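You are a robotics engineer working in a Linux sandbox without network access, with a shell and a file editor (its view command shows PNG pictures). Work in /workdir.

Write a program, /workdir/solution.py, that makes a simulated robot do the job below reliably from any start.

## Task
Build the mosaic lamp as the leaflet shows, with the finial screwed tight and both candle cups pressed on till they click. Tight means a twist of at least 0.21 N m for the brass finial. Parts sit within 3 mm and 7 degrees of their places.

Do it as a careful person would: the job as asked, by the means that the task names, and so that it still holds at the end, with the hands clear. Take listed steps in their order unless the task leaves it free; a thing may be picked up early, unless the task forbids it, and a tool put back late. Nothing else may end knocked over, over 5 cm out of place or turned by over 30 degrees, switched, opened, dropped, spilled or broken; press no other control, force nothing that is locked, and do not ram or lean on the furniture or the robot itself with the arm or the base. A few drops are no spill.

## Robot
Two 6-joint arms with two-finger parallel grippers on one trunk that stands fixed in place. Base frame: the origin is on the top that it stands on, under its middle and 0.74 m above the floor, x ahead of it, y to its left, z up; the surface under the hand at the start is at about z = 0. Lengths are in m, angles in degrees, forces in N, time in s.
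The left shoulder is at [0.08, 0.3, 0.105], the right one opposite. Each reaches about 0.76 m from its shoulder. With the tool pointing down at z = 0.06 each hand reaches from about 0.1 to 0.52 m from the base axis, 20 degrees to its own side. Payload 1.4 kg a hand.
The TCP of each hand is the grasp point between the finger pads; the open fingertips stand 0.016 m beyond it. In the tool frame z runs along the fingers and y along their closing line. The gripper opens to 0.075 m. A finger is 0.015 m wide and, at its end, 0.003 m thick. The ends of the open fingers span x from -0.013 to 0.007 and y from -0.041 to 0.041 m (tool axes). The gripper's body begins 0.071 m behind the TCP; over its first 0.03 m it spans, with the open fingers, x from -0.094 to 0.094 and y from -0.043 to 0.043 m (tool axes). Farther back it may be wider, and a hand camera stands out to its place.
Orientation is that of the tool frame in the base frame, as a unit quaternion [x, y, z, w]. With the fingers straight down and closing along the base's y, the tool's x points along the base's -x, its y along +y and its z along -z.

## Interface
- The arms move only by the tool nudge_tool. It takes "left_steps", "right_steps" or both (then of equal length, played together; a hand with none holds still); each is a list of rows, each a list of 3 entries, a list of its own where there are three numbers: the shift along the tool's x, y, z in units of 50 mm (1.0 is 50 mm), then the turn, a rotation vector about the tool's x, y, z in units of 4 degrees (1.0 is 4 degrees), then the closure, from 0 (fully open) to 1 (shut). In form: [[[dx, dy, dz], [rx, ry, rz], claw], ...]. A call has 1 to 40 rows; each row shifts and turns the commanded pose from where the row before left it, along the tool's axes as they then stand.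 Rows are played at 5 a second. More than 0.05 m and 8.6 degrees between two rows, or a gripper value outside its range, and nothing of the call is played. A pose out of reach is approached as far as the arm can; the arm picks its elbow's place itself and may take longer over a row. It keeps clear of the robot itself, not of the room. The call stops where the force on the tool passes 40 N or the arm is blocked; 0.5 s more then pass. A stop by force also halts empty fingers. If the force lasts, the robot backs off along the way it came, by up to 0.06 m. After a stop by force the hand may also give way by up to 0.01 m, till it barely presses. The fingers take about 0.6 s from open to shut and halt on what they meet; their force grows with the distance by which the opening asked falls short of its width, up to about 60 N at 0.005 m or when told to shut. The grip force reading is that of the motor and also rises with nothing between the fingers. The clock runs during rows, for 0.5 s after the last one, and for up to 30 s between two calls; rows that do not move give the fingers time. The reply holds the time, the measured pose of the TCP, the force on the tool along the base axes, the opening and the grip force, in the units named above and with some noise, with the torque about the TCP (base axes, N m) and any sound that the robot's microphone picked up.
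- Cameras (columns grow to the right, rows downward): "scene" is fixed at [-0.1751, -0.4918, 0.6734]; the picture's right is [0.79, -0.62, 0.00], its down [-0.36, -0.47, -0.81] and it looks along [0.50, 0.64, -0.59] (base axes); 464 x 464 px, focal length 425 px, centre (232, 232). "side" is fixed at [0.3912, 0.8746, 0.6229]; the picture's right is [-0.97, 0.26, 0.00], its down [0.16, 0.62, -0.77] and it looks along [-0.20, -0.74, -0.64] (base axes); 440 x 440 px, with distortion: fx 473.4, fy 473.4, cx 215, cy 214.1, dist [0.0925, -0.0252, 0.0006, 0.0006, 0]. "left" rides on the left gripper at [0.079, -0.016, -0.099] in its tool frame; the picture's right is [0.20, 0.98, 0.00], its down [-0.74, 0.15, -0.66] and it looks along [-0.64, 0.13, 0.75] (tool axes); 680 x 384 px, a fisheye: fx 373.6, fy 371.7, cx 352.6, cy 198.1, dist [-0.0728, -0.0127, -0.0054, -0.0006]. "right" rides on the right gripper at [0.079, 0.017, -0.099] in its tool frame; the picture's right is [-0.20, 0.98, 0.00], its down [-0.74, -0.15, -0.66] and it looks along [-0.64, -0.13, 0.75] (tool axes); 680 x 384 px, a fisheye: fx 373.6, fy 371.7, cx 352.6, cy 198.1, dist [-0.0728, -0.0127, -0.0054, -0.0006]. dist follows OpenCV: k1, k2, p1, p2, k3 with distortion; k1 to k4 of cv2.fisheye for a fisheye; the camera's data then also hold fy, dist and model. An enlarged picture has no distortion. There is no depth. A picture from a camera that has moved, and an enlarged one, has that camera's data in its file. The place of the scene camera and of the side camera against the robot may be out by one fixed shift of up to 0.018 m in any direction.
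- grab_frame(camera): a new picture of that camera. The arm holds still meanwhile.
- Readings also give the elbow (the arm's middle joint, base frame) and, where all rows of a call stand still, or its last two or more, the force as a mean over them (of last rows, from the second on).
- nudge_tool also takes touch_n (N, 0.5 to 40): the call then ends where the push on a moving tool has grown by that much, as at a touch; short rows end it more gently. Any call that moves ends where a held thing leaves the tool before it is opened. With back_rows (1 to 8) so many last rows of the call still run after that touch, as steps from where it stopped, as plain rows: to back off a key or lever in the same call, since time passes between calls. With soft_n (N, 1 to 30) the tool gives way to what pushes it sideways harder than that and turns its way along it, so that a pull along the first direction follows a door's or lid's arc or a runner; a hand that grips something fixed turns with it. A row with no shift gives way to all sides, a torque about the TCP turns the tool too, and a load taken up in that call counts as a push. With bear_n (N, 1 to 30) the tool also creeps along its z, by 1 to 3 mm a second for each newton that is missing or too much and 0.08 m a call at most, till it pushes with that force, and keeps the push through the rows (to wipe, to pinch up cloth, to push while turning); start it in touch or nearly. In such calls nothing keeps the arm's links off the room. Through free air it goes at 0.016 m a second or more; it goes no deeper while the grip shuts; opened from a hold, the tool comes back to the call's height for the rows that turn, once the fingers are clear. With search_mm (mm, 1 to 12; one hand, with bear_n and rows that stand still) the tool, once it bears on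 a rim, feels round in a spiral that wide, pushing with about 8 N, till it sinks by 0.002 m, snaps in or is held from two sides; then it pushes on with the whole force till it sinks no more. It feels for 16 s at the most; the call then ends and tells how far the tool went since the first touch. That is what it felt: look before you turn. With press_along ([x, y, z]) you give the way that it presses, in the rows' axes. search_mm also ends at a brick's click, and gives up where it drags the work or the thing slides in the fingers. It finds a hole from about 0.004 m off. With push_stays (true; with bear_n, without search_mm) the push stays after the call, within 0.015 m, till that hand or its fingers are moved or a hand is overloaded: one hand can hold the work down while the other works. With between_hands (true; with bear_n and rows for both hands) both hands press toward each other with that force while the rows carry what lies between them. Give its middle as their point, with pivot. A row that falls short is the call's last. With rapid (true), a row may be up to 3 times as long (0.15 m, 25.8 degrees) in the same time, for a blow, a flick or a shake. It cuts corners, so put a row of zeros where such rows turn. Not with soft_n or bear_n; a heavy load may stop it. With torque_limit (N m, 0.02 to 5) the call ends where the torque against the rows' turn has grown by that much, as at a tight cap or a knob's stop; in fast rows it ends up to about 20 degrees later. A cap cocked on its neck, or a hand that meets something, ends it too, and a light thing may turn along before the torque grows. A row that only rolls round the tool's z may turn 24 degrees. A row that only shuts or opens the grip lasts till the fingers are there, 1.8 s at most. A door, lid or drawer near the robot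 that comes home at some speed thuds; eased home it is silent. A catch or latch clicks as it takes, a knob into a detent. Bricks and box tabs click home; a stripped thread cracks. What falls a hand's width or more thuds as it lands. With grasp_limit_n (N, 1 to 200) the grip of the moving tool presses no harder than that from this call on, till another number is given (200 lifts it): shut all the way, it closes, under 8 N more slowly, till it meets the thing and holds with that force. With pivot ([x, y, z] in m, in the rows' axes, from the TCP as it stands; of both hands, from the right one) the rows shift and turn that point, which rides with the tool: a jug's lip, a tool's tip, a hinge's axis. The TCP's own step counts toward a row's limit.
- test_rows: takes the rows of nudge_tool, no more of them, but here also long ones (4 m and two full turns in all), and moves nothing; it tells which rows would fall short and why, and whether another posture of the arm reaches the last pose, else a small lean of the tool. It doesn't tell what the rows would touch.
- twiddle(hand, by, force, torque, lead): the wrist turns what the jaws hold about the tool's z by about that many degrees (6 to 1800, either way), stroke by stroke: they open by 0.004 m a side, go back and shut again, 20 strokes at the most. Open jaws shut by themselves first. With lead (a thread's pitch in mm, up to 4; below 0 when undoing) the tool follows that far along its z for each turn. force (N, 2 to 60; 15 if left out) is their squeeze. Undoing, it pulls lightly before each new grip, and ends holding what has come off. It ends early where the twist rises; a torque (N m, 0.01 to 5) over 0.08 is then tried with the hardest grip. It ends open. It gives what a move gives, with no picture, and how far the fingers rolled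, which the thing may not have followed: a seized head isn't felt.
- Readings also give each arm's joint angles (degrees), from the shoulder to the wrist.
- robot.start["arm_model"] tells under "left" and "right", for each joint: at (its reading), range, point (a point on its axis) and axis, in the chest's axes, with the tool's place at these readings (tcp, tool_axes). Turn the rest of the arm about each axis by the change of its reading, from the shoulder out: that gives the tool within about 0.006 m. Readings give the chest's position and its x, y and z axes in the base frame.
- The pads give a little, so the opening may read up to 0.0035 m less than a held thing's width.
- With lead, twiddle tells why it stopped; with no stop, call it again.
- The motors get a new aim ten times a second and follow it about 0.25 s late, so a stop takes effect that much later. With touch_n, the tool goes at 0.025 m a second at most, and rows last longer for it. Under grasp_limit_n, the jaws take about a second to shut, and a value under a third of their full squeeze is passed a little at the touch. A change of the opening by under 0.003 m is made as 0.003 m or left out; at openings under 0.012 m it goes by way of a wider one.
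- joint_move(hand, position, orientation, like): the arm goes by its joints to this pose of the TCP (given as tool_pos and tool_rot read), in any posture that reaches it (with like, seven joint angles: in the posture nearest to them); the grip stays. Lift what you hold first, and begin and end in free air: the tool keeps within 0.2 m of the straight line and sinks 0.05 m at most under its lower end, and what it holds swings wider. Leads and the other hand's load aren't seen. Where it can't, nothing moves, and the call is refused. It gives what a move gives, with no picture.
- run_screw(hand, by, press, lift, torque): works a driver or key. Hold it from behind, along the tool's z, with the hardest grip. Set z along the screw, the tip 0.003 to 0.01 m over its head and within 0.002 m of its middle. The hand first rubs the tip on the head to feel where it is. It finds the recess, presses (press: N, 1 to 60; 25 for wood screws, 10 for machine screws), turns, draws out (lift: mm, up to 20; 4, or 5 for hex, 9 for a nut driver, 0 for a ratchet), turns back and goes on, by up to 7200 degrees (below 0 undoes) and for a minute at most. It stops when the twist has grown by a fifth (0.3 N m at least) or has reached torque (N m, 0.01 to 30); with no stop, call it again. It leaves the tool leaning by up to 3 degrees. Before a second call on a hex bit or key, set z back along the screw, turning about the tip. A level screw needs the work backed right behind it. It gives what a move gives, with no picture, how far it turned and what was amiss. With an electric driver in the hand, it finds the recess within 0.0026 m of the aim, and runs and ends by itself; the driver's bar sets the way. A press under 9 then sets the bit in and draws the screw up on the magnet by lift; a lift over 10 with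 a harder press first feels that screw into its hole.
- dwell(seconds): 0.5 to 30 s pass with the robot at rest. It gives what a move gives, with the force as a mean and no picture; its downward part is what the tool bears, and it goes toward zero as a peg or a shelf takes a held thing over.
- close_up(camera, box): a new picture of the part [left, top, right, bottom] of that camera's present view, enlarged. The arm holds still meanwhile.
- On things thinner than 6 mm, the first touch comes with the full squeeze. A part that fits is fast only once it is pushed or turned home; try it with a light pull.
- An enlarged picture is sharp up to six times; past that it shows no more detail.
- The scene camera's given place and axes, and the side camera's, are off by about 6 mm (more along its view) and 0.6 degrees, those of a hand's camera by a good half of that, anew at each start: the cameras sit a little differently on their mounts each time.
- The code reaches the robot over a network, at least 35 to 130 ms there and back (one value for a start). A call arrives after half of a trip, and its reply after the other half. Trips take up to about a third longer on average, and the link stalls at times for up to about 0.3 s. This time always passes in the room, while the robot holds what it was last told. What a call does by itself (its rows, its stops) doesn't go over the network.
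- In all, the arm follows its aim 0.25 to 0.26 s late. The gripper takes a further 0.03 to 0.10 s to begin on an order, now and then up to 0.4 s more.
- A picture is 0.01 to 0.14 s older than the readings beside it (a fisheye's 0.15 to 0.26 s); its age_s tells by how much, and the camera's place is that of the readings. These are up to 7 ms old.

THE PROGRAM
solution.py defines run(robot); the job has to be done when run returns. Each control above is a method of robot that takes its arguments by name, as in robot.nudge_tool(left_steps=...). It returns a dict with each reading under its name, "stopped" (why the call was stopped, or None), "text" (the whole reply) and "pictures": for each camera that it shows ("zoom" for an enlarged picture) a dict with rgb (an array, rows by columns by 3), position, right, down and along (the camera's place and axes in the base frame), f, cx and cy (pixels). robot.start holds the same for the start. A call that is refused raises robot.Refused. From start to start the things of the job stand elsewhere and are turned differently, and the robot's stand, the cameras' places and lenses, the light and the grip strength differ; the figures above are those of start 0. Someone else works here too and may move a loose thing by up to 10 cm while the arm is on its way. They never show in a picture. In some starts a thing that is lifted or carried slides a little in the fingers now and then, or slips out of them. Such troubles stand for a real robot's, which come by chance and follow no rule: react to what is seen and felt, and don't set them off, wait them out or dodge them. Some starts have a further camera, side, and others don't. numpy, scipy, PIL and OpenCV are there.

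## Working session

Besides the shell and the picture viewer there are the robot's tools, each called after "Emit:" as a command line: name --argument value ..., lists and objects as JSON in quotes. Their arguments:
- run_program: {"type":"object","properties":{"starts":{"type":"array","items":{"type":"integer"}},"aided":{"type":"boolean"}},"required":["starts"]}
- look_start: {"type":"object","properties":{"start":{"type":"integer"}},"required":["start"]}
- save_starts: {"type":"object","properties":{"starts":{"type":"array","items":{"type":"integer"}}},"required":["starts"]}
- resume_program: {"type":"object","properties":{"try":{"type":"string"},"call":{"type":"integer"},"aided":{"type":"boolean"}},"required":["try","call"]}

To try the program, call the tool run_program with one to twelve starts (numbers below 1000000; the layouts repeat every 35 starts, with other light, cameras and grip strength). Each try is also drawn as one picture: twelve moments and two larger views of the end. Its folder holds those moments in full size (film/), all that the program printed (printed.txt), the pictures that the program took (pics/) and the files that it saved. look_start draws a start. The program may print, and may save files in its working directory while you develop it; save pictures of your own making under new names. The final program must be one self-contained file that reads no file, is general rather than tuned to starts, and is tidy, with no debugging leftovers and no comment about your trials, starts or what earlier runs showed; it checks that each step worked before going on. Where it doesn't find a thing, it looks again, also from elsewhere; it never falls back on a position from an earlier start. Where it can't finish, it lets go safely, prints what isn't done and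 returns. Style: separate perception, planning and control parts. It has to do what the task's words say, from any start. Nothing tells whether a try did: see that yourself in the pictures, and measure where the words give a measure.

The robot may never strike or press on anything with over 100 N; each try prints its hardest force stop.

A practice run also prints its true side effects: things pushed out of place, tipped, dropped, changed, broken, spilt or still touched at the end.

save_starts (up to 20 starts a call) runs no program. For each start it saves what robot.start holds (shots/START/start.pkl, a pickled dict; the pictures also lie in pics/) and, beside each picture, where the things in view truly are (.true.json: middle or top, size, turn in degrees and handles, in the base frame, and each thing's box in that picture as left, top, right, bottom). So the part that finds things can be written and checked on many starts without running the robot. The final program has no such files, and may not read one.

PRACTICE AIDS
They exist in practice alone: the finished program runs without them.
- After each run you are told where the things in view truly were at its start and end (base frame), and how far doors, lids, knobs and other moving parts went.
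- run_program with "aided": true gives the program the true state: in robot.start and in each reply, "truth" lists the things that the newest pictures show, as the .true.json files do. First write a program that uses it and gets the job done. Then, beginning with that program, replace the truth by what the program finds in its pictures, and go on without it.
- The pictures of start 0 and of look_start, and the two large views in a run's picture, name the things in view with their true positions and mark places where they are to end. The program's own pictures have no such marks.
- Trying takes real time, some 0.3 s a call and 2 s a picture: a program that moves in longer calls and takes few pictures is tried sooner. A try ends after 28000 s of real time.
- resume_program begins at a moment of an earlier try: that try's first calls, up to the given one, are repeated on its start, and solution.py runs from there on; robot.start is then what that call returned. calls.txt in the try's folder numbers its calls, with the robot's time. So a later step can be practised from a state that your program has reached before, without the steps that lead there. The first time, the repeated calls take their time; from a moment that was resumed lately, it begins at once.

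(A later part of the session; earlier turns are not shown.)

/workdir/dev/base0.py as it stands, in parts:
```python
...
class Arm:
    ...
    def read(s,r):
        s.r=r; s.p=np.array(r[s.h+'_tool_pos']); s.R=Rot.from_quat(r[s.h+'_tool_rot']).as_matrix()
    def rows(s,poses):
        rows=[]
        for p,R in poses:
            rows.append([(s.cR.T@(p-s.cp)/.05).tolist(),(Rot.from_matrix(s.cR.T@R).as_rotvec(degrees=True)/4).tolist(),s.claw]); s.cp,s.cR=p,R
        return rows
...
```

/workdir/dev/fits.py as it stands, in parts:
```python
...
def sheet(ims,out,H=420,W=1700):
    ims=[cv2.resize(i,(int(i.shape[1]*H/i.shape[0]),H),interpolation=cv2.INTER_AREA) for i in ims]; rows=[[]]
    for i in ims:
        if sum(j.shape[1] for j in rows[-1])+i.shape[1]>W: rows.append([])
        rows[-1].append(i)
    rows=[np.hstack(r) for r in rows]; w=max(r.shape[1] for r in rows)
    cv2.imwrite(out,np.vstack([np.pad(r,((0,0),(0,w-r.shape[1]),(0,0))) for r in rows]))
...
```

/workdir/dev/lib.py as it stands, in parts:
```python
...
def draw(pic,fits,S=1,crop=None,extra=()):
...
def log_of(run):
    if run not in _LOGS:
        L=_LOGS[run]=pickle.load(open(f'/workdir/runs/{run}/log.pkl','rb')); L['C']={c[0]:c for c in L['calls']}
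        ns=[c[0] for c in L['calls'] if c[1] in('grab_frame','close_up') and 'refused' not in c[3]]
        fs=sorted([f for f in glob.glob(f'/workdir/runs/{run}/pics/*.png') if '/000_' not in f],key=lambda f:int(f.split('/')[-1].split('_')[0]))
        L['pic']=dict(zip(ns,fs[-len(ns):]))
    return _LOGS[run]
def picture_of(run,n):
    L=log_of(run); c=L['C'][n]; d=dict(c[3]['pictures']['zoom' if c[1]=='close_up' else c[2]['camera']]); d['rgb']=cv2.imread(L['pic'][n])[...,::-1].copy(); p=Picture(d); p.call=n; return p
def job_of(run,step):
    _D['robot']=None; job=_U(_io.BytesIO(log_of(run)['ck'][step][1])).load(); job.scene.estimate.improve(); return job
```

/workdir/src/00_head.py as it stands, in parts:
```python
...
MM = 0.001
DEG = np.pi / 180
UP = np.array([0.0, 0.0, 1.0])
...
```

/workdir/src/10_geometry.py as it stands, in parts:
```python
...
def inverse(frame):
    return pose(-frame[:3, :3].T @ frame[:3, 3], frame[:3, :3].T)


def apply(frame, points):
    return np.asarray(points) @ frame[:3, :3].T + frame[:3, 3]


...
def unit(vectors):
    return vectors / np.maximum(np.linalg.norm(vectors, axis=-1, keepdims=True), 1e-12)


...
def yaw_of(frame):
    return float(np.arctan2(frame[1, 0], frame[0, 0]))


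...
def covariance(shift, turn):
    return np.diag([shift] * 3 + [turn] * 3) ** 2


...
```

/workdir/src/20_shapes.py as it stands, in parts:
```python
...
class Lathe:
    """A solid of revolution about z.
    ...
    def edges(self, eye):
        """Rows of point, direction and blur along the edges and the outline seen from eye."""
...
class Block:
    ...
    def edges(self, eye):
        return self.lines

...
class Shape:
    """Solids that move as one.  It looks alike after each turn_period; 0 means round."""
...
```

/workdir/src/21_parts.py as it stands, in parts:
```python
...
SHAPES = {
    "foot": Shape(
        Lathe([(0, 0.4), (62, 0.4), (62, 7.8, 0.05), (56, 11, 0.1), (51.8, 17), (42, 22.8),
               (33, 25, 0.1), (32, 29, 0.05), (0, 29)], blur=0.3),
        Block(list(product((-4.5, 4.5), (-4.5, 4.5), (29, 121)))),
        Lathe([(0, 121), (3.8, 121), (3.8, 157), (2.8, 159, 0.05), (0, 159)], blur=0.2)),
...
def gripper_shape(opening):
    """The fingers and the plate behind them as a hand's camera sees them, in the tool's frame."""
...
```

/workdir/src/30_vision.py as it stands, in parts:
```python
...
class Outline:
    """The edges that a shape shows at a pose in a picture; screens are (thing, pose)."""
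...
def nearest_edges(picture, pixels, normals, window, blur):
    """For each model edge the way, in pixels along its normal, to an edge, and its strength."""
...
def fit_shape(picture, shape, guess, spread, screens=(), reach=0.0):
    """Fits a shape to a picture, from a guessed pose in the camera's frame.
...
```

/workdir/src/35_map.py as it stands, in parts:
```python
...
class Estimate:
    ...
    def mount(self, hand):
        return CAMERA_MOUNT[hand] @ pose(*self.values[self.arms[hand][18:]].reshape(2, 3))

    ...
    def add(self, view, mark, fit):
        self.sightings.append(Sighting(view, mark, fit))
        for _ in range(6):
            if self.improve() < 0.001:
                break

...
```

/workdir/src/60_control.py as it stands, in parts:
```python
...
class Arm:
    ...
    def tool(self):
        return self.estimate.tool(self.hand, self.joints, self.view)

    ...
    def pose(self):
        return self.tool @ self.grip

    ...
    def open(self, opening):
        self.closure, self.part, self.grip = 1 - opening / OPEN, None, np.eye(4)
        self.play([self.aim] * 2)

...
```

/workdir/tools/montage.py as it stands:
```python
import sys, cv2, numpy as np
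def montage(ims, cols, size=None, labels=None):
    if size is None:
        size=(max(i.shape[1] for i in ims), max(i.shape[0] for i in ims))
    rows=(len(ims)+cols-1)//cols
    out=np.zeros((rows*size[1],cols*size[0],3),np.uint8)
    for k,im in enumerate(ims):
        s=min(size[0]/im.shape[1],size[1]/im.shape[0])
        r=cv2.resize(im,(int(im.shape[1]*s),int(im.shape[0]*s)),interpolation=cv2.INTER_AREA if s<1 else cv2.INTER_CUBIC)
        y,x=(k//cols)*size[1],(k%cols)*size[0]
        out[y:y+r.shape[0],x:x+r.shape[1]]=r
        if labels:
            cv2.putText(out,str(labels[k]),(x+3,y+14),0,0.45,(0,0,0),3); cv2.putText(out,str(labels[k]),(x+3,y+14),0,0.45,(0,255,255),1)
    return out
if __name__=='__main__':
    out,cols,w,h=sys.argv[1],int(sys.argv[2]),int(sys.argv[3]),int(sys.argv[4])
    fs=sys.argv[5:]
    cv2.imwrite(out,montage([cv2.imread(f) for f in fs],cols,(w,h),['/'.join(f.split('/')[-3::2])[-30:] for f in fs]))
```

```bash
cd /workdir && sed -n '/== step 5/,$p' runs/010_start7/say.txt | grep -v '^ \|lower\|felt\|above\|shut' | cut -c1-190 | sed 's/  */ /g; s/, /,/g'
```

```text
[217 326s] == step 5 finial real 490
[217 326s] plan finial left 17 0.86 0.72
[230 350s] grip [-1.1 0. -1. 0.1 0.8 -0. ] opening 0.0266
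[234 355s] range -75 75
[237 360s] down 9 [ 0.6 -0.3 9.4 -0. -0.4 0.3] [ 2.4 -1.2 2.2] [-2. 8. 2.] 0.0266 [335,181,157,73,1] [335,180,108,86,0] [335,180,0,-90,0]
[238 362s] down 6 [ 0.6 -0.3 9.2 -0.2 -0.7 0.4] [ 1.2 -1.8 1.5] [ 3. -2. 0.] 0.0266 [335,181,157,73,1] [335,180,108,86,0] [335,180,0,-90,0]
[239 370s] turned True [0.6 0.6 6.2 0.2 0. 0.6] [-1.2 -0.5 -0.6] [2. 9. 7.] 0.0266 [335,180,155,-76,0] [335,180,108,86,0] [335,180,0,-90,0]
[246 385s] turned True [ 0.5 -0.7 7.1 -0.4 -0.1 0.6] [-1.3 0.4 0.4] [-1. 5. 3.] 0.0276 [335,180,154,137,0] [335,180,108,86,0] [335,180,0,-90,0]
[253 400s] turned True [ 0.4 -1.5 6.5 -0.4 -0.2 0.5] [-1.9 0. -0.7] [-5. -5. 5.] 0.0276 [335,180,154,-13,0] [335,180,108,86,0] [335,180,0,-90,0]
[260 415s] turned True [ 0.5 -1.4 6.8 -0.8 -0.1 0.2] [-1.8 0.6 -0.1] [ 2. -6. 5.] 0.0269 [335,180,153,-162,0] [335,180,108,86,0] [335,180,0,-90,0]
[267 431s] turned True [ 0.3 -0.7 5.1 -0.3 0.1 0.2] [-1.1 -0.4 -0.2] [0. 2. 7.] 0.0274 [335,180,153,52,0] [335,180,108,86,0] [335,180,0,-90,0]
[274 447s] turned True [ 0.3 -1.2 6.1 -0.3 -0.1 0.3] [-2.3 -1.2 0.3] [2. 2. 7.] 0.0278 [335,180,152,-96,0] [335,180,108,86,0] [335,180,0,-90,0]
[281 462s] turned True [ 0.4 -0.6 4.5 -0.5 0.1 0.2] [-0.7 -0.9 -0.1] [6. 5. 5.] 0.0271 [335,180,152,115,0] [335,180,108,86,0] [335,180,0,-90,0]
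[288 476s] turned True [ 0.5 -1.4 4.4 -0.6 -0.2 0.2] [-0.8 -0.3 -0.2] [2. 0. 8.] 0.0271 [335,180,151,-33,0] [335,180,108,86,0] [335,180,0,-90,0]
[296 492s] turned True [ 0.3 -1. 3. -0.2 0.1 0.3] [-2.1 -0.5 -0.2] [ 2. -3. 6.] 0.0276 [335,180,151,-179,0] [335,180,108,86,0] [335,180,0,-90,0]
[304 509s] turned True [ 0.3 -1.4 4.2 -0.5 0.3 -0.2] [-2.5 -1.4 0. ] [3. 6. 4.] 0.0276 [335,180,150,31,0] [335,180,108,86,0] [335,180,0,-90,0]
[311 526s] turned True [ 0.6 -1. 2.1 -0.1 0.3 0. ] [-2.8 -0.5 0.7] [ 0. -15. 7.] 0.0269 [335,180,150,-118,0] [335,180,108,86,0] [335,180,0,-90,0]
[318 542s] turned True [ 0.4 -0.8 2.7 -0.3 0.3 -0.1] [-0.3 -0.8 -0.3] [1. 9. 3.] 0.0271 [335,180,149,94,0] [335,180,108,86,0] [335,180,0,-90,0]
[325 557s] turned True [ 0.3 -1. 0.9 -0. 0.7 -0.5] [-1.2 0.3 0.4] [3. 3. 5.] 0.0276 [335,180,149,-55,0] [335,180,108,86,0] [335,180,0,-90,0]
[332 574s] turned True [ 0.3 -1.8 2.3 -0.4 0.3 -0.4] [-3.7 0.2 -0.4] [ -1. -14. 4.] 0.0269 [335,180,148,156,0] [335,180,108,86,0] [335,180,0,-90,0]
[339 589s] TEXT stopped in row 17 (left hand): the torque grew by the amount asked; the commanded pose is now the measured one
[339 589s] turned False [-0.5 1. 0.5 0.5 0.7 41.6] [ 1. -0.4 1.1] [ 0. -2. -4.] 0.0276 [335,180,148,72,0] [335,180,107,86,0] [335,180,0,-90,0]
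[342 595s] regrip [ 2.5 -0.2 1.9 0. -1. 0.8] [-0.9 0.2 -0.4] [-5. -3. -5.] 0.0269 [335,180,148,72,0] [335,180,107,86,0] [335,180,0,-90,0]
[343 596s] tighten [ 2.6 -0.1 1.8 0. -0.8 1.6] [ 0.8 -0.1 2.1] [ 9. 4. 12.] 0.0269 [335,180,148,70,0] [335,180,107,86,0] [335,180,0,-90,0]
[344 597s] tighten [ 3.4 0.6 1.7 0. -1.2 1.9] [ 0.1 -0.4 2.3] [-1. 1. 7.] 0.0269 [335,180,148,70,0] [335,180,107,86,0] [335,180,0,-90,0]
[345 598s] tighten [ 3.7 0.3 1.7 -0.3 -1.2 1.6] [ 0.9 -0.9 2.3] [5. 4. 9.] 0.0266 [335,180,148,68,0] [335,180,107,86,0] [335,180,0,-90,0]
[346 600s] tighten [ 3.9 0.2 1.7 -0.4 -1.2 1.8] [ 0.9 -1. 2.6] [ 9. 1. 16.] 0.0266 [335,180,148,66,0] [335,180,107,86,0] [335,180,0,-90,0]
[347 601s] tighten [ 3.9 0.1 1.7 -0.5 -0.9 2.3] [ 0.8 -1.5 1.1] [-4. -1. 12.] 0.0266 [335,180,148,63,0] [335,180,107,86,0] [335,180,0,-90,0]
[348 602s] tighten [ 3.9 -0.4 1.7 -0.5 -1.1 2.7] [0.9 0.2 1.4] [-11. -2. 13.] 0.0266 [335,180,148,61,0] [335,180,107,86,0] [335,180,0,-90,0]
[349 604s] tighten [ 3.7 -0.7 1.6 -0.4 -0.9 2.7] [ 1.1 -0.7 1.7] [-11. 0. 18.] 0.0266 [335,180,148,59,0] [335,180,107,86,0] [335,180,0,-90,0]
[350 605s] tighten [ 4.1 -1.3 1.7 -0.5 -1.2 2.7] [ 1.1 -0.3 3.2] [-4. -3. 19.] 0.0264 [335,180,148,58,0] [335,180,107,85,0] [335,180,0,-90,0]
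[351 606s] tighten [ 4.6 -0.9 1.6 -0.5 -1. 2.9] [-0.7 -0.7 1.3] [-12. -3. 24.] 0.0264 [335,180,148,56,0] [335,180,107,85,0] [335,180,0,-90,0]
[352 608s] tighten [ 4.5 -1.3 1.7 -0.5 -1. 3.2] [ 0.9 -0.6 0.8] [-9. 3. 25.] 0.0264 [335,180,148,54,0] [335,180,107,85,0] [335,180,0,-90,0]
[353 609s] tighten [ 4.3 -2.1 1.8 -0.4 -1. 3.3] [0.6 0. 0.5] [-7. 6. 29.] 0.0264 [335,180,148,52,0] [335,180,107,85,0] [335,180,0,-90,0]
[354 610s] tighten [ 4.5 -2. 1.7 -0.6 -1.1 3.5] [ 2. -1. 2.3] [-3. 6. 32.] 0.0264 [335,180,148,49,0] [335,180,107,85,0] [335,180,0,-90,0]
[355 612s] tighten [ 4.5 -2. 1.5 -0.6 -1. 3.6] [ 2. -1. 2.9] [-3. 5. 38.] 0.0264 [335,180,148,47,0] [335,180,107,85,0] [335,180,0,-90,0]
[361 617s] placed True [-0.6 -0.3 -0.2 -0. 0. 0. ] [335,180,148,47,0]
[361 617s] == step 6 cup real 958
[361 617s] plan cup left 17 0.83 0.73
[375 641s] grip [ 0.9 -0.5 -1.5 -0.1 0.6 0. ] opening 0.0562
[380 648s] touch [-0.4 -0.3 10.7 -0.1 -1. 0.1] [0.1 1.5 6.8] [342,257,128,137,1]
[381 649s] press 3 [-0.5 -0.1 10.9 0.1 -0.1 -0. ] [0.9 0.3 3.8] [343,257,129,137,1] [335,180,107,85,0] [335,180,0,-90,0]
[382 650s] press 6 [-0.5 0. 10.6 0.1 -0. -0.1] [-0.7 0.6 6.6] [343,257,129,137,0] [335,180,107,85,0] [335,180,0,-90,0]
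[383 652s] press 9 [-0.7 0.1 10.4 0.1 0.1 -0. ] [-1.8 0.8 8.6] [343,257,129,137,0] [335,180,107,85,0] [335,180,0,-90,0]
[384 653s] press 12 [-0.3 0.3 10. 0. 0. 0.1] [ 0.2 0.5 11.4] [343,257,128,136,1] [335,180,107,85,0] [335,180,0,-90,0]
[385 654s] press 15 [ 0. -0.3 3.7 -0. 0.6 0.1] [ 1.3 -1.8 12. ] [343,258,115,134,13] [335,180,107,85,0] [335,180,0,-90,0]
[386 655s] press 18 [ 0. -0.6 2.7 -0.1 -0.2 -0. ] [ 0.4 0.1 17.8] [343,258,115,135,13] [335,180,107,85,0] [335,180,0,-90,0]
[387 656s] press 21 [-0.1 -0.2 2.4 -0.1 -0.2 0. ] [ 0.1 -0.6 19.5] [343,258,115,135,13] [335,180,107,85,0] [335,180,0,-90,0]
[388 658s] press 24 [-1.3 -0.1 -1.2 -0. 0.3 -0. ] [-0.6 -0.2 21.5] [343,258,115,134,13] [335,180,107,85,0] [335,180,0,-90,0]
[389 659s] press 27 [-0.8 -0.1 -5.6 0.1 0.5 0. ] [-0.8 0.6 22.2] [343,258,117,131,11] [335,180,107,85,0] [335,180,0,-90,0]
[390 660s] TEXT heard: snap
[390 660s] press 30 [ -2.8 1.9 -12.7 0.4 1.1 0.4] [-0.5 -0.3 26.3] [341,260,120,130,0] [335,180,107,85,0] [335,180,0,-90,0]
[396 667s] placed False [0. 0. 0. 0. 0. 0.] [341,260,120,130,0]
[396 667s] == step 7 cup real 1036
[396 667s] plan cup left 14 0.82 0.76
[408 686s] grip [ 1.6 -0.5 -2.4 0.3 0.5 -0. ] opening 0.0569
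[413 693s] touch [-0.3 -0.2 11.1 -0.7 -0.9 0.1] [ 0.3 -0.1 5.6] [331,97,128,68,2]
[414 694s] press 3 [-1. 0.9 10.9 -0. 0.1 0.2] [-1.4 0.9 3.4] [330,98,129,68,1] [335,180,107,85,0] [335,180,0,-90,0]
[415 695s] press 6 [-1.4 1. 10.6 0.3 0.3 0.2] [-1.9 1.4 3.6] [330,98,129,68,0] [335,180,107,85,0] [335,180,0,-90,0]
[416 696s] press 9 [-1.5 0.7 10.4 0.2 0.3 0.1] [-0.2 0.2 7. ] [330,98,129,68,1] [335,180,107,85,0] [335,180,0,-90,0]
[417 698s] press 12 [-1.5 0.8 10.1 0.1 0.2 0. ] [-0.3 -0.7 11.4] [330,98,129,68,1] [335,180,107,85,0] [335,180,0,-90,0]
[418 699s] press 15 [-1.2 1.2 9.6 0.2 0.2 0.1] [-1.3 1. 12.7] [330,98,129,68,0] [335,180,107,85,0] [335,180,0,-90,0]
[419 700s] press 18 [ 3.8 -6.5 1. -0.8 0.2 -0.2] [ 1.2 -1.7 12.4] [332,94,105,65,33] [335,180,107,85,0] [335,180,0,-90,0]
[420 702s] press 21 [ 4. -6.8 0.2 -1.6 -0.7 -0.2] [-1.9 0.1 18.5] [332,94,105,66,33] [335,180,107,85,0] [335,180,0,-90,0]
[421 703s] press 24 [ 2.9 -6.9 -1.5 -1.5 -0.7 -0.3] [ 0.2 -0.9 21.2] [332,94,105,66,33] [335,180,107,85,0] [335,180,0,-90,0]
[422 704s] press 27 [ 3.3 -6.4 -4.2 -1.3 -0.4 -0.2] [-1.5 0.2 23.8] [332,94,104,65,34] [335,180,107,85,0] [335,180,0,-90,0]
[423 706s] press 30 [ 1.3 -6.7 -42.2 1. 3. -0.6] [ 2.3 -3.3 8.4] [335,88,95,55,67] [335,180,107,85,0] [335,180,0,-90,0]
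[425 709s] TEXT heard: thud
[429 713s] placed False [0. 0. 0. 0. 0. 0.] [392,52,-19,145,45]
[429 713s] == step 8 candle real 1102
[429 713s] plan candle left 15 0.79 0.61
[441 735s] grip [-2. 0.2 0.5 -0. 0.3 -0. ] opening 0.0348
[452 748s] placed False [0. 0. 0. 0. 0. 0.] [340,260,137,-99,6]
[452 748s] == step 9 candle real 1139
[452 748s] plan candle left 15 0.81 0.6
[464 771s] grip [-2.8 0.2 0.2 -0. -0.1 -0. ] opening 0.035
[471 780s] TEXT heard: thud
[475 783s] placed False [0. 0. 0. 0. 0. 0.] [412,97,-7,-79,90]
[475 783s] == step 10 shade real 1175
[475 783s] plan shade left 20 0.83 0.62
[488 806s] grip [-0.7 -0.1 -1.4 -0.1 0.1 0. ] opening 0.0576
[501 822s] placed True [ 0.3 0. -0.2 0.1 0.1 0. ] [341,260,140,-71,0]
[501 822s] == step 11 shade real 1221
[501 822s] plan shade left 30 0.87 0.79
[514 844s] grip [ 0.6 0. 2.5 -0.2 0.5 0.1] opening 0.0562
[523 856s] TEXT heard: thud
[527 860s] placed False [0. 0. 0. 0. 0. 0.] [314,82,-8,-153,90]
```

```bash
cd /workdir && for s in 3 10; do grep "TROUBLE\|stem\|found\|tighten\|range\|plan fin\|plan cup" runs/010_start$s/say.txt | cut -c1-190 | sed 's/  */ /g; s/, /,/g'; echo; done
```

```text
[176 281s] stem -0.3409 0.8923
[229 369s] plan finial right 14 0.87 0.71
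[246 404s] range -85 100
[335 627s] tighten [-1.3 -4.4 -2.3 -0.3 -0.3 1. ] [2. 0. 3.1] [ 9. 15. 8.] 0.0265 [285,-70,148,114,0] [285,-70,107,-90,0] [285,-70,0,-90,0]
[336 628s] tighten [-1.8 -4.3 -2.3 -0.4 -0.2 1.1] [ 0.8 -0.8 1.6] [ 3. 9. 11.] 0.0265 [285,-70,148,111,0] [285,-70,107,-90,0] [285,-70,0,-90,0]
[337 629s] tighten [-1.6 -4.6 -2.3 -0.4 -0.2 1.4] [1.2 0. 1.2] [ 0. 10. 8.] 0.0265 [285,-70,148,109,0] [285,-70,107,-90,0] [285,-70,0,-90,0]
[338 630s] tighten [-1.5 -5. -2.5 -0.4 -0.2 1.7] [ 0.4 -0.3 1.8] [-6. 2. 16.] 0.0265 [285,-70,148,106,0] [285,-70,107,-90,0] [285,-70,0,-90,0]
[339 632s] tighten [-1.6 -5. -2.4 -0.5 -0.1 1.7] [-0.9 -1.5 0.2] [ 2. 5. 29.] 0.0265 [285,-70,148,103,0] [285,-70,107,-91,0] [285,-70,0,-90,0]
[340 633s] tighten [-1.9 -4.9 -2.3 -0.5 -0.1 2.1] [ 1.1 -0.1 2.7] [-1. 8. 22.] 0.0265 [285,-70,148,101,0] [285,-70,107,-91,0] [285,-70,0,-90,0]
[341 634s] tighten [-1.9 -4.8 -2.3 -0.5 -0.1 2.3] [ 0.4 -1. 2.8] [-1. 15. 26.] 0.0265 [285,-70,148,98,0] [285,-70,107,-91,0] [285,-70,0,-90,0]
[342 636s] tighten [-2.1 -5. -2.4 -0.6 -0.1 2.4] [1.1 0.4 2.1] [ 6. 21. 33.] 0.0265 [285,-70,148,95,0] [285,-70,107,-91,0] [285,-70,0,-90,0]
[343 637s] tighten [-2.2 -4.8 -2.5 -0.6 -0.1 2.7] [ 1. -0.3 1.4] [-5. 14. 39.] 0.0265 [285,-70,148,92,0] [285,-70,107,-91,0] [285,-70,0,-90,0]
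[349 643s] TROUBLE no hand can bring the cup to its place [178,-280,4,90,0]
[350 645s] TROUBLE no hand can bring the cup to its place [178,-280,4,90,0]
[351 646s] TROUBLE no hand can bring the cup to its place [178,-280,4,90,0]
[352 648s] TROUBLE no hand can bring the cup to its place [178,-280,4,90,0]

[164 260s] stem -1.16 0.8992
[215 346s] plan finial right 17 0.87 0.73
[232 382s] range -90 75
[343 649s] tighten [ 0.5 -1. -1.9 0.1 -0.4 1.6] [-0.7 0.7 2.3] [ -6. -13. 12.] 0.0273 [285,-70,148,121,0] [285,-70,107,-90,0] [285,-70,0,-90,0]
[344 650s] tighten [-0. -0.1 -2.1 0.3 -0.7 1.7] [-0.2 -1.3 0.5] [ 8. -5. 29.] 0.0273 [285,-70,148,119,0] [285,-70,107,-90,0] [285,-70,0,-90,0]
[345 652s] tighten [ 0.5 -0.9 -1.9 0.1 -0.7 1.6] [0.1 0. 2.4] [ -3. -10. 21.] 0.0273 [285,-70,148,116,0] [285,-70,107,-90,0] [285,-70,0,-90,0]
[346 654s] tighten [ 0.3 -0.7 -1.9 -0. -0.6 2.3] [1. 0.6 3.5] [-4. -6. 27.] 0.0273 [285,-70,148,114,0] [285,-70,107,-90,0] [285,-70,0,-90,0]
[347 655s] tighten [ 0.8 -1. -1.9 0.3 -0.7 2.6] [2.3 0.1 2. ] [ 1. 1. 26.] 0.0273 [285,-70,148,112,0] [285,-70,107,-90,0] [285,-70,0,-90,0]
[348 656s] tighten [ 0.2 -1.3 -2.3 -0. -0.5 1.9] [ 0.4 -0.4 1.1] [ -5. -11. 25.] 0.0273 [285,-70,148,111,0] [285,-70,107,-90,0] [285,-70,0,-90,0]
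[349 658s] tighten [-0. -1.1 -2. 0.1 -0.5 1.9] [3. 0.6 2.6] [-5. 4. 23.] 0.0273 [285,-70,148,111,0] [285,-70,107,-90,0] [285,-70,0,-90,0]
[350 659s] tighten [ 0. -1.4 -2.1 0.1 -0.5 1.6] [ 0.7 -0.6 2.6] [ 0. 3. 18.] 0.0273 [285,-70,148,111,0] [285,-70,107,-90,0] [285,-70,0,-90,0]
[351 660s] tighten [-0.2 -1. -2.3 0. -0.6 1.7] [ 0.3 -0.2 1.9] [ 1. 10. 17.] 0.027 [285,-70,148,110,0] [285,-70,107,-90,0] [285,-70,0,-90,0]
[352 662s] tighten [-0.7 -0.5 -2.3 -0. -0.5 1.3] [1.1 1. 2.9] [ 2. 7. 10.] 0.027 [285,-70,148,110,0] [285,-70,107,-90,0] [285,-70,0,-90,0]
[353 663s] tighten [-0.6 -0.7 -2.3 -0.1 -0.5 1.5] [ 0. -0.8 0.9] [ 3. 7. 23.] 0.0267 [285,-70,148,110,0] [285,-70,107,-90,0] [285,-70,0,-90,0]
[354 664s] tighten [-0.1 -1. -2.4 0. -0.5 1.9] [1.4 0.4 1.8] [ 4. 3. 22.] 0.0264 [285,-70,148,110,0] [285,-70,107,-90,0] [285,-70,0,-90,0]
[355 666s] tighten [-0.9 -0.8 -2.3 0. -0.5 1.7] [0.9 2. 2.4] [-1. 0. 15.] 0.0264 [285,-70,148,110,0] [285,-70,107,-90,0] [285,-70,0,-90,0]
[356 667s] tighten [-0.7 -1.4 -2.4 -0.1 -0.5 2.3] [ 0.5 -0.2 1.4] [-5. 1. 32.] 0.0264 [285,-70,148,109,0] [285,-70,107,-91,0] [285,-70,0,-90,0]
[357 668s] tighten [-0.8 -1.4 -2.4 -0.1 -0.5 2.9] [ 0.3 -0.5 1.7] [-12. -10. 39.] 0.0264 [285,-70,148,107,0] [285,-70,107,-91,0] [285,-70,0,-90,0]
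[377 690s] found [ 174.9 -392.1 8.4]
[377 690s] TROUBLE no hand can bring the cup to its place [178,-390,4,90,0]
[378 692s] TROUBLE no hand can bring the cup to its place [178,-390,4,90,0]
[379 693s] TROUBLE no hand can bring the cup to its place [178,-390,4,90,0]
[380 694s] TROUBLE no hand can bring the cup to its place [178,-390,4,90,0]
```

```bash
cd /workdir && grep "stem\|placed" runs/010_start7/say.txt | head -7; python3 - <<'E'
exec(open('/workdir/dev/lib.py').read())
for r in ('010_start7','010_start3','010_start10'):
    print([(e[1],e[2],round(e[3],2)) for e in log_of(r)['ev'] if e[0]=='fit' and (e[2].startswith('new') or ('cup' in e[2] and log_of(r)['C'][e[1]][1]=='close_up'))])
E
```

```text
[102 145s] placed True [-0.  -0.  -0.4 -0.   0.3  0. ] [334, 180, 30, -150, 0]
[131 191s] placed True [ 0.2  0.1  0.   0.7 -0.4  0. ] [335, 180, 62, -161, 0]
[164 240s] placed True [-0.6 -0.5 -0.4  0.2 -0.1  0. ] [334, 180, 96, -112, 0]
[165 240s] stem -2.042 0.663
[191 286s] placed True [-0.1 -0.2 -0.4  0.2 -0.1 -1.9] [335, 180, 108, 86, 0]
[217 326s] placed True [-0.4  0.1 -0.3  0.3  0.1 -0. ] [334, 181, 124, 167, 0]
[361 617s] placed True [-0.6 -0.3 -0.2 -0.   0.   0. ] [335, 180, 148, 47, 0]
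[(6, 'new bell', 0.29), (7, 'new bell', 0.19), (8, 'new blue bead', 0.19), (9, 'new red bead', 0.19), (10, 'new finial', 0.44), (11, 'new finial', 0.26), (12, 'new cup', 0.6), (13, 'new cup', 0.63), (14, 'new candle', 0.65), (15, 'new candle', 0.24), (16, 'new shade', 0.76), (21, 'new collar', 0.28), (22, 'new finial', 0.64), (23, 'new candle', 0.64), (28, 'new foot', 0.67), (29, 'new blue bead', 0.56), (30, 'new collar', 0.69), (31, 'new bracket', 0.35), (35, 'new bell', 0.74), (36, 'new red bead', 0.69), (40, 'new shade', 0.76), (44, 'new bracket', 0.57), (138, 'new collar', 0.74), (365, 'cup', 0.47), (375, 'held cup', 0.43), (396, 'cup', 0.39), (396, 'cup', 0.36), (399, 'cup', 0.46), (408, 'held cup', 0.48), (429, 'cup', 0.17), (429, 'cup', 0.16), (441, 'cup', 0.48), (452, 'cup', 0.49), (464, 'cup', 0.12), (475, 'cup', 0.13), (488, 'cup', 0.56), (501, 'cup', 0.57), (514, 'cup', 0.08)]
[(6, 'new foot', 0.75), (7, 'new collar', 0.77), (8, 'new finial', 0.5), (9, 'new finial', 0.42), (13, 'new bracket', 0.69), (14, 'new red bead', 0.84), (15, 'new finial', 0.7), (20, 'new bell', 0.84), (24, 'new candle', 0.14), (25, 'new candle', 0.15), (30, 'new candle', 0.28), (35, 'new blue bead', 0.66), (36, 'new candle', 0.15), (37, 'new candle', 0.13), (38, 'new shade', 0.23), (42, 'new candle', 0.14), (47, 'new cup', 0.31), (48, 'new candle', 0.22), (49, 'new candle', 0.25), (53, 'new cup', 0.46), (54, 'new cup', 0.39), (55, 'new candle', 0.72), (56, 'new candle', 0.53), (60, 'new cup', 0.5), (61, 'new cup', 0.29), (62, 'new candle', 0.6), (63, 'new shade', 0.84), (64, 'new shade', 0.87), (76, 'new cup', 0.52), (80, 'new cup', 0.56)]
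[(6, 'new foot', 0.25), (7, 'new bell', 0.27), (8, 'new bell', 0.2), (9, 'new collar', 0.74), (10, 'new finial', 0.26), (11, 'new candle', 0.22), (15, 'new foot', 0.71), (16, 'new blue bead', 0.7), (17, 'new bracket', 0.71), (18, 'new red bead', 0.85), (19, 'new finial', 0.71), (23, 'new bell', 0.86), (28, 'new candle', 0.17), (35, 'new candle', 0.13), (36, 'new shade', 0.17), (44, 'new cup', 0.32), (45, 'new candle', 0.22), (46, 'new candle', 0.3), (50, 'new cup', 0.48), (51, 'new candle', 0.71), (52, 'new candle', 0.55), (53, 'new candle', 0.27), (57, 'new cup', 0.4), (58, 'new candle', 0.66), (59, 'new shade', 0.78), (60, 'new shade', 0.84), (70, 'new cup', 0.48), (365, 'new cup', 0.32), (369, 'new cup', 0.3), (373, 'new cup', 0.54), (377, 'new cup', 0.56)]
```

```bash
cd /workdir && python3 dev/fits.py /tmp/a.png 010_start7 12,365,375,396,408,441,452,488,501,165 010_start3 53,60
```

```text
(no output)
```

View /tmp/a.png

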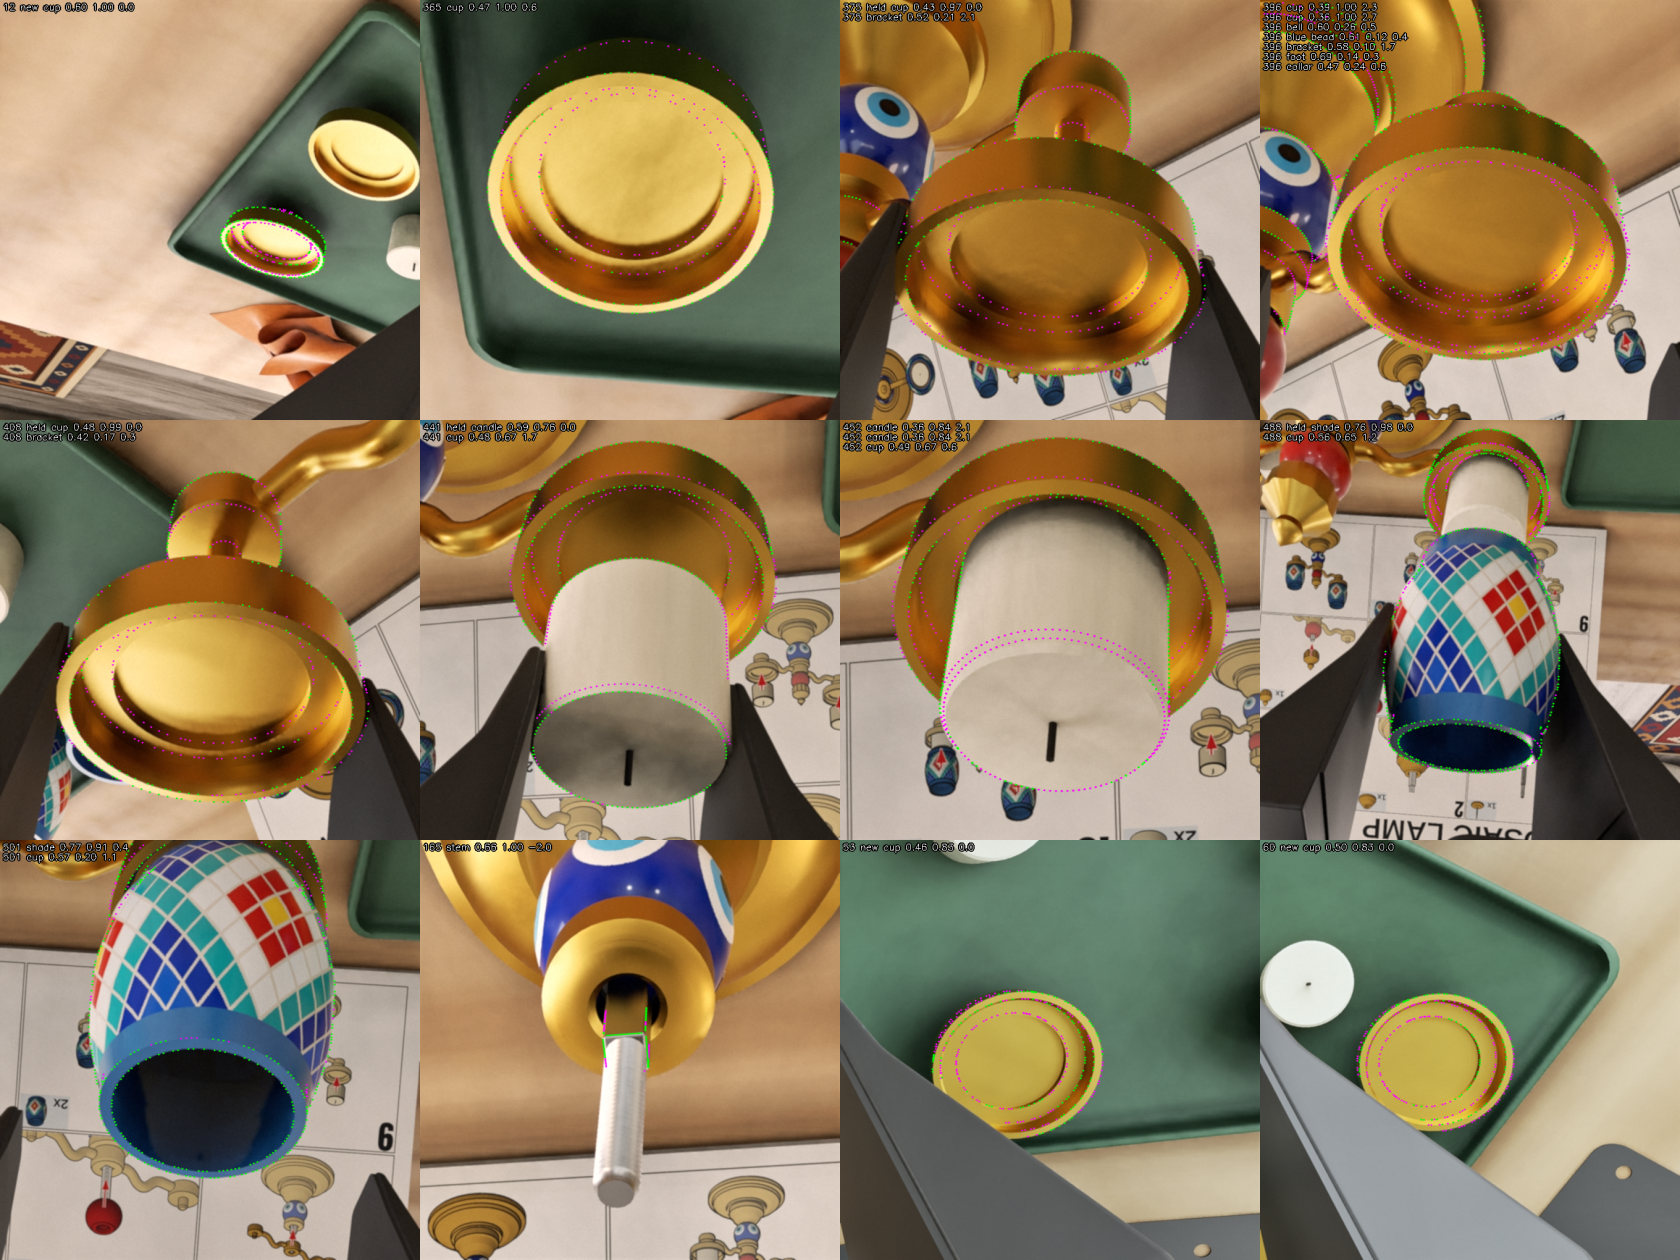

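```bash
cd /workdir && cat >> dev/lib.py <<'E'
_JOBS={}
def context_of(run,n):
    """picture, true camera pose, hand screens"""
    L=log_of(run)
    if run not in _JOBS: _JOBS[run]=job_of(run,max(L['ck']))
    est=_JOBS[run].scene.estimate; h=L['C'][n][2]['camera']; q=[e[3]['q'] for e in L['ev'] if e[0]=='move' and e[2]==h and e[1]<n][-1]
    return picture_of(run,n), est.tool(h,q)@est.mount(h), [(gripper_shape(L['C'][n][3][h+'_opening']),inverse(est.mount(h)))]
E
cat > dev/prof3.py <<'E'
exec(open('/workdir/dev/fits.py').read())
def samples(runs,names,minscore,only=None):
    out=[]
    for r in runs:
        L=log_of(r); seen=set()
        for e in L['ev']:
            if e[0]=='fit' and e[2] in names and e[3]>minscore and L['C'][e[1]][1]=='close_up' and e[1] not in seen and e[4]>0.5:
                seen.add(e[1]); pic,cam,scr=context_of(r,e[1]); at=cam@e[8]; H=SHAPES[names[0]].height
                out.append((pic,inverse(cam)@pose(apply(at,UP*H)-UP*H,UP*yaw_of(at)),scr,r,e[1]))
    return out
def refine(S,prof,rounds=3,tilt=0.4):
    for it in range(rounds):
        sh=Shape(Lathe(prof,blur=0.2)); rows={}; fits=[]
        for pic,at,scr,r,n in S:
            f=fit_shape(pic,sh,at,covariance(3*MM,tilt*DEG),scr,1.5*MM); fits.append(f)
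            o=Outline(pic,sh,f.pose,scr,2000); px,nr,ch,sc=o.at(f.pose); way,st=nearest_edges(pic,px,nr,1+0.9*MM*sc,1.0)
            R=f.pose[:3,:3]; rad=unit(o.edges[:,:3]*[1,1,0])@R.T
            for t,w,s,a,b,k in zip(o.edges[:,7],way,st,(ch[:,:3]*rad).sum(1),ch[:,:3]@R[:,2],sc):
                if s>0.15 and abs(t-round(t))<1e-6: rows.setdefault(int(t),[]).append((a/k,b/k,w/k/MM,s))
        print('scores',np.array([f.score for f in fits]))
        new=[list(p) for p in prof]
        for t,v in sorted(rows.items()):
            v=np.array(v); x=np.zeros(2)
            for _ in range(8):
                w=v[:,3]/(v[:,3]+.5)/(1+((v[:,2]-v[:,:2]@x)/0.2)**2); x=np.linalg.solve((v[:,:2].T*w)@v[:,:2]+np.eye(2),(v[:,:2].T*w)@v[:,2])
            new[t][0]=round(new[t][0]+x[0],2); new[t][1]=round(new[t][1]+x[1],2); print('  ',t,len(v),'agree %.2f'%(abs(v[:,2]-v[:,:2]@x)<.25).mean(),[float(a) for a in new[t]]) if it==rounds-1 else 0
        prof=[tuple(p) for p in new]
    return fits
E
cat > /tmp/t.py <<'E'
exec(open('/workdir/dev/prof3.py').read())
R=('010_start7','010_start3','010_start10')
S=[s for s in samples(R,('cup','new cup','held cup'),0.35) if s[4] not in (452,488,501,441)]; print([s[4] for s in S])
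f=refine(S,[(0,0),(11,0),(11,14),(28,14),(28,27,.05),(25,27,.05),(25,20,.1),(19.2,20,.1),(19.2,16,.1),(0,16)],4)
ims=[draw(s[0],[g],1,20) for s,g in zip(S,f)][:8]
S=samples(R,('candle','new candle','held candle'),0.5); print([s[4] for s in S])
f=refine(S,[(0,0),(18,0),(18,31),(17.3,32,.05),(0,32)])
ims+=[draw(s[0],[g],1,20) for s,g in zip(S,f)][:6]
sheet(ims,'/tmp/a.png',330)
E
python3 /tmp/t.py
```

```text
Traceback (most recent call last):
  File "/tmp/t.py", line 3, in <module>
    S=[s for s in samples(R,('cup','new cup','held cup'),0.35) if s[4] not in (452,488,501,441)]; print([s[4] for s in S])
                  ~~~~~~~^^^^^^^^^^^^^^^^^^^^^^^^^^^^^^^^^^^^^
  File "<string>", line 8, in samples
  File "<string>", line 36, in context_of
KeyError: 'left_opening'
```

```bash
cd /workdir && sed -i "s/gripper_shape(L\['C'\]\[n\]\[3\]\[h+'_opening'\])/gripper_shape([c[3][h+'_opening'] for c in L['calls'] if c[0]<=n and h+'_opening' in c[3]][-1])/" dev/lib.py && python3 /tmp/t.py
```

```text
[12, 13, 365, 375, 396, 399, 408, 53, 54, 60, 76, 80, 50, 57, 70, 373, 377]
scores [0.45 0.42 0.37 0.35 0.34 0.38 0.35 0.44 0.42 0.45 0.47 0.43 0.48 0.37 0.51 0.48 0.51]
scores [0.58 0.61 0.7  0.56 0.56 0.67 0.64 0.74 0.68 0.73 0.74 0.76 0.71 0.39 0.72 0.71 0.72]
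scores [0.57 0.6  0.7  0.6  0.58 0.7  0.65 0.74 0.68 0.73 0.77 0.77 0.75 0.4  0.76 0.75 0.79]
scores [0.57 0.61 0.69 0.58 0.57 0.69 0.65 0.73 0.68 0.74 0.77 0.78 0.76 0.39 0.75 0.75 0.81]
   1 12 agree 0.75 [10.6, 0.52]
   3 1008 agree 0.63 [27.07, 14.69]
   4 2785 agree 0.92 [28.0, 27.04, 0.05]
   5 2512 agree 0.93 [25.63, 26.82, 0.05]
   6 1594 agree 0.72 [24.77, 19.78, 0.1]
   7 1384 agree 0.92 [18.6, 19.95, 0.1]
   8 820 agree 0.36 [19.65, 15.56, 0.1]
[14, 23, 432, 441, 455, 464, 55, 56, 62, 51, 52, 58]
scores [0.7  0.71 0.74 0.77 0.67 0.78 0.71 0.73 0.69 0.79 0.73 0.71]
scores [0.69 0.67 0.69 0.73 0.63 0.76 0.69 0.73 0.71 0.79 0.72 0.73]
scores [0.68 0.65 0.67 0.65 0.63 0.72 0.68 0.75 0.73 0.79 0.73 0.74]
   1 608 agree 0.96 [18.0, 0.24]
   2 347 agree 0.98 [17.94, 30.16]
   3 1246 agree 0.41 [17.54, 31.67, 0.05]
```

```bash
cd /workdir && cat > /tmp/t.py <<'E'
exec(open('/workdir/dev/prof3.py').read())
R=('010_start7','010_start3','010_start10')
S=samples(R,('candle','new candle','held candle'),0.5); print([s[4] for s in S])
f=refine(S,[(0,0),(18,0),(18,30),(17.0,32,.05),(0,32)])
ims=[draw(s[0],[g],2,20) for s,g in zip(S,f)][2:10]
sheet(ims,'/tmp/a.png',400)
E
python3 /tmp/t.py
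```

```text
[14, 23, 432, 441, 455, 464, 55, 56, 62, 51, 52, 58]
scores [0.67 0.69 0.77 0.73 0.72 0.7  0.68 0.77 0.68 0.75 0.78 0.73]
scores [0.75 0.71 0.75 0.82 0.67 0.81 0.7  0.78 0.74 0.79 0.77 0.77]
scores [0.75 0.7  0.72 0.78 0.65 0.79 0.69 0.8  0.75 0.8  0.79 0.76]
   1 609 agree 0.96 [18.08, 0.63]
   2 316 agree 0.91 [18.02, 29.61]
   3 1234 agree 0.63 [17.35, 31.97, 0.05]
```

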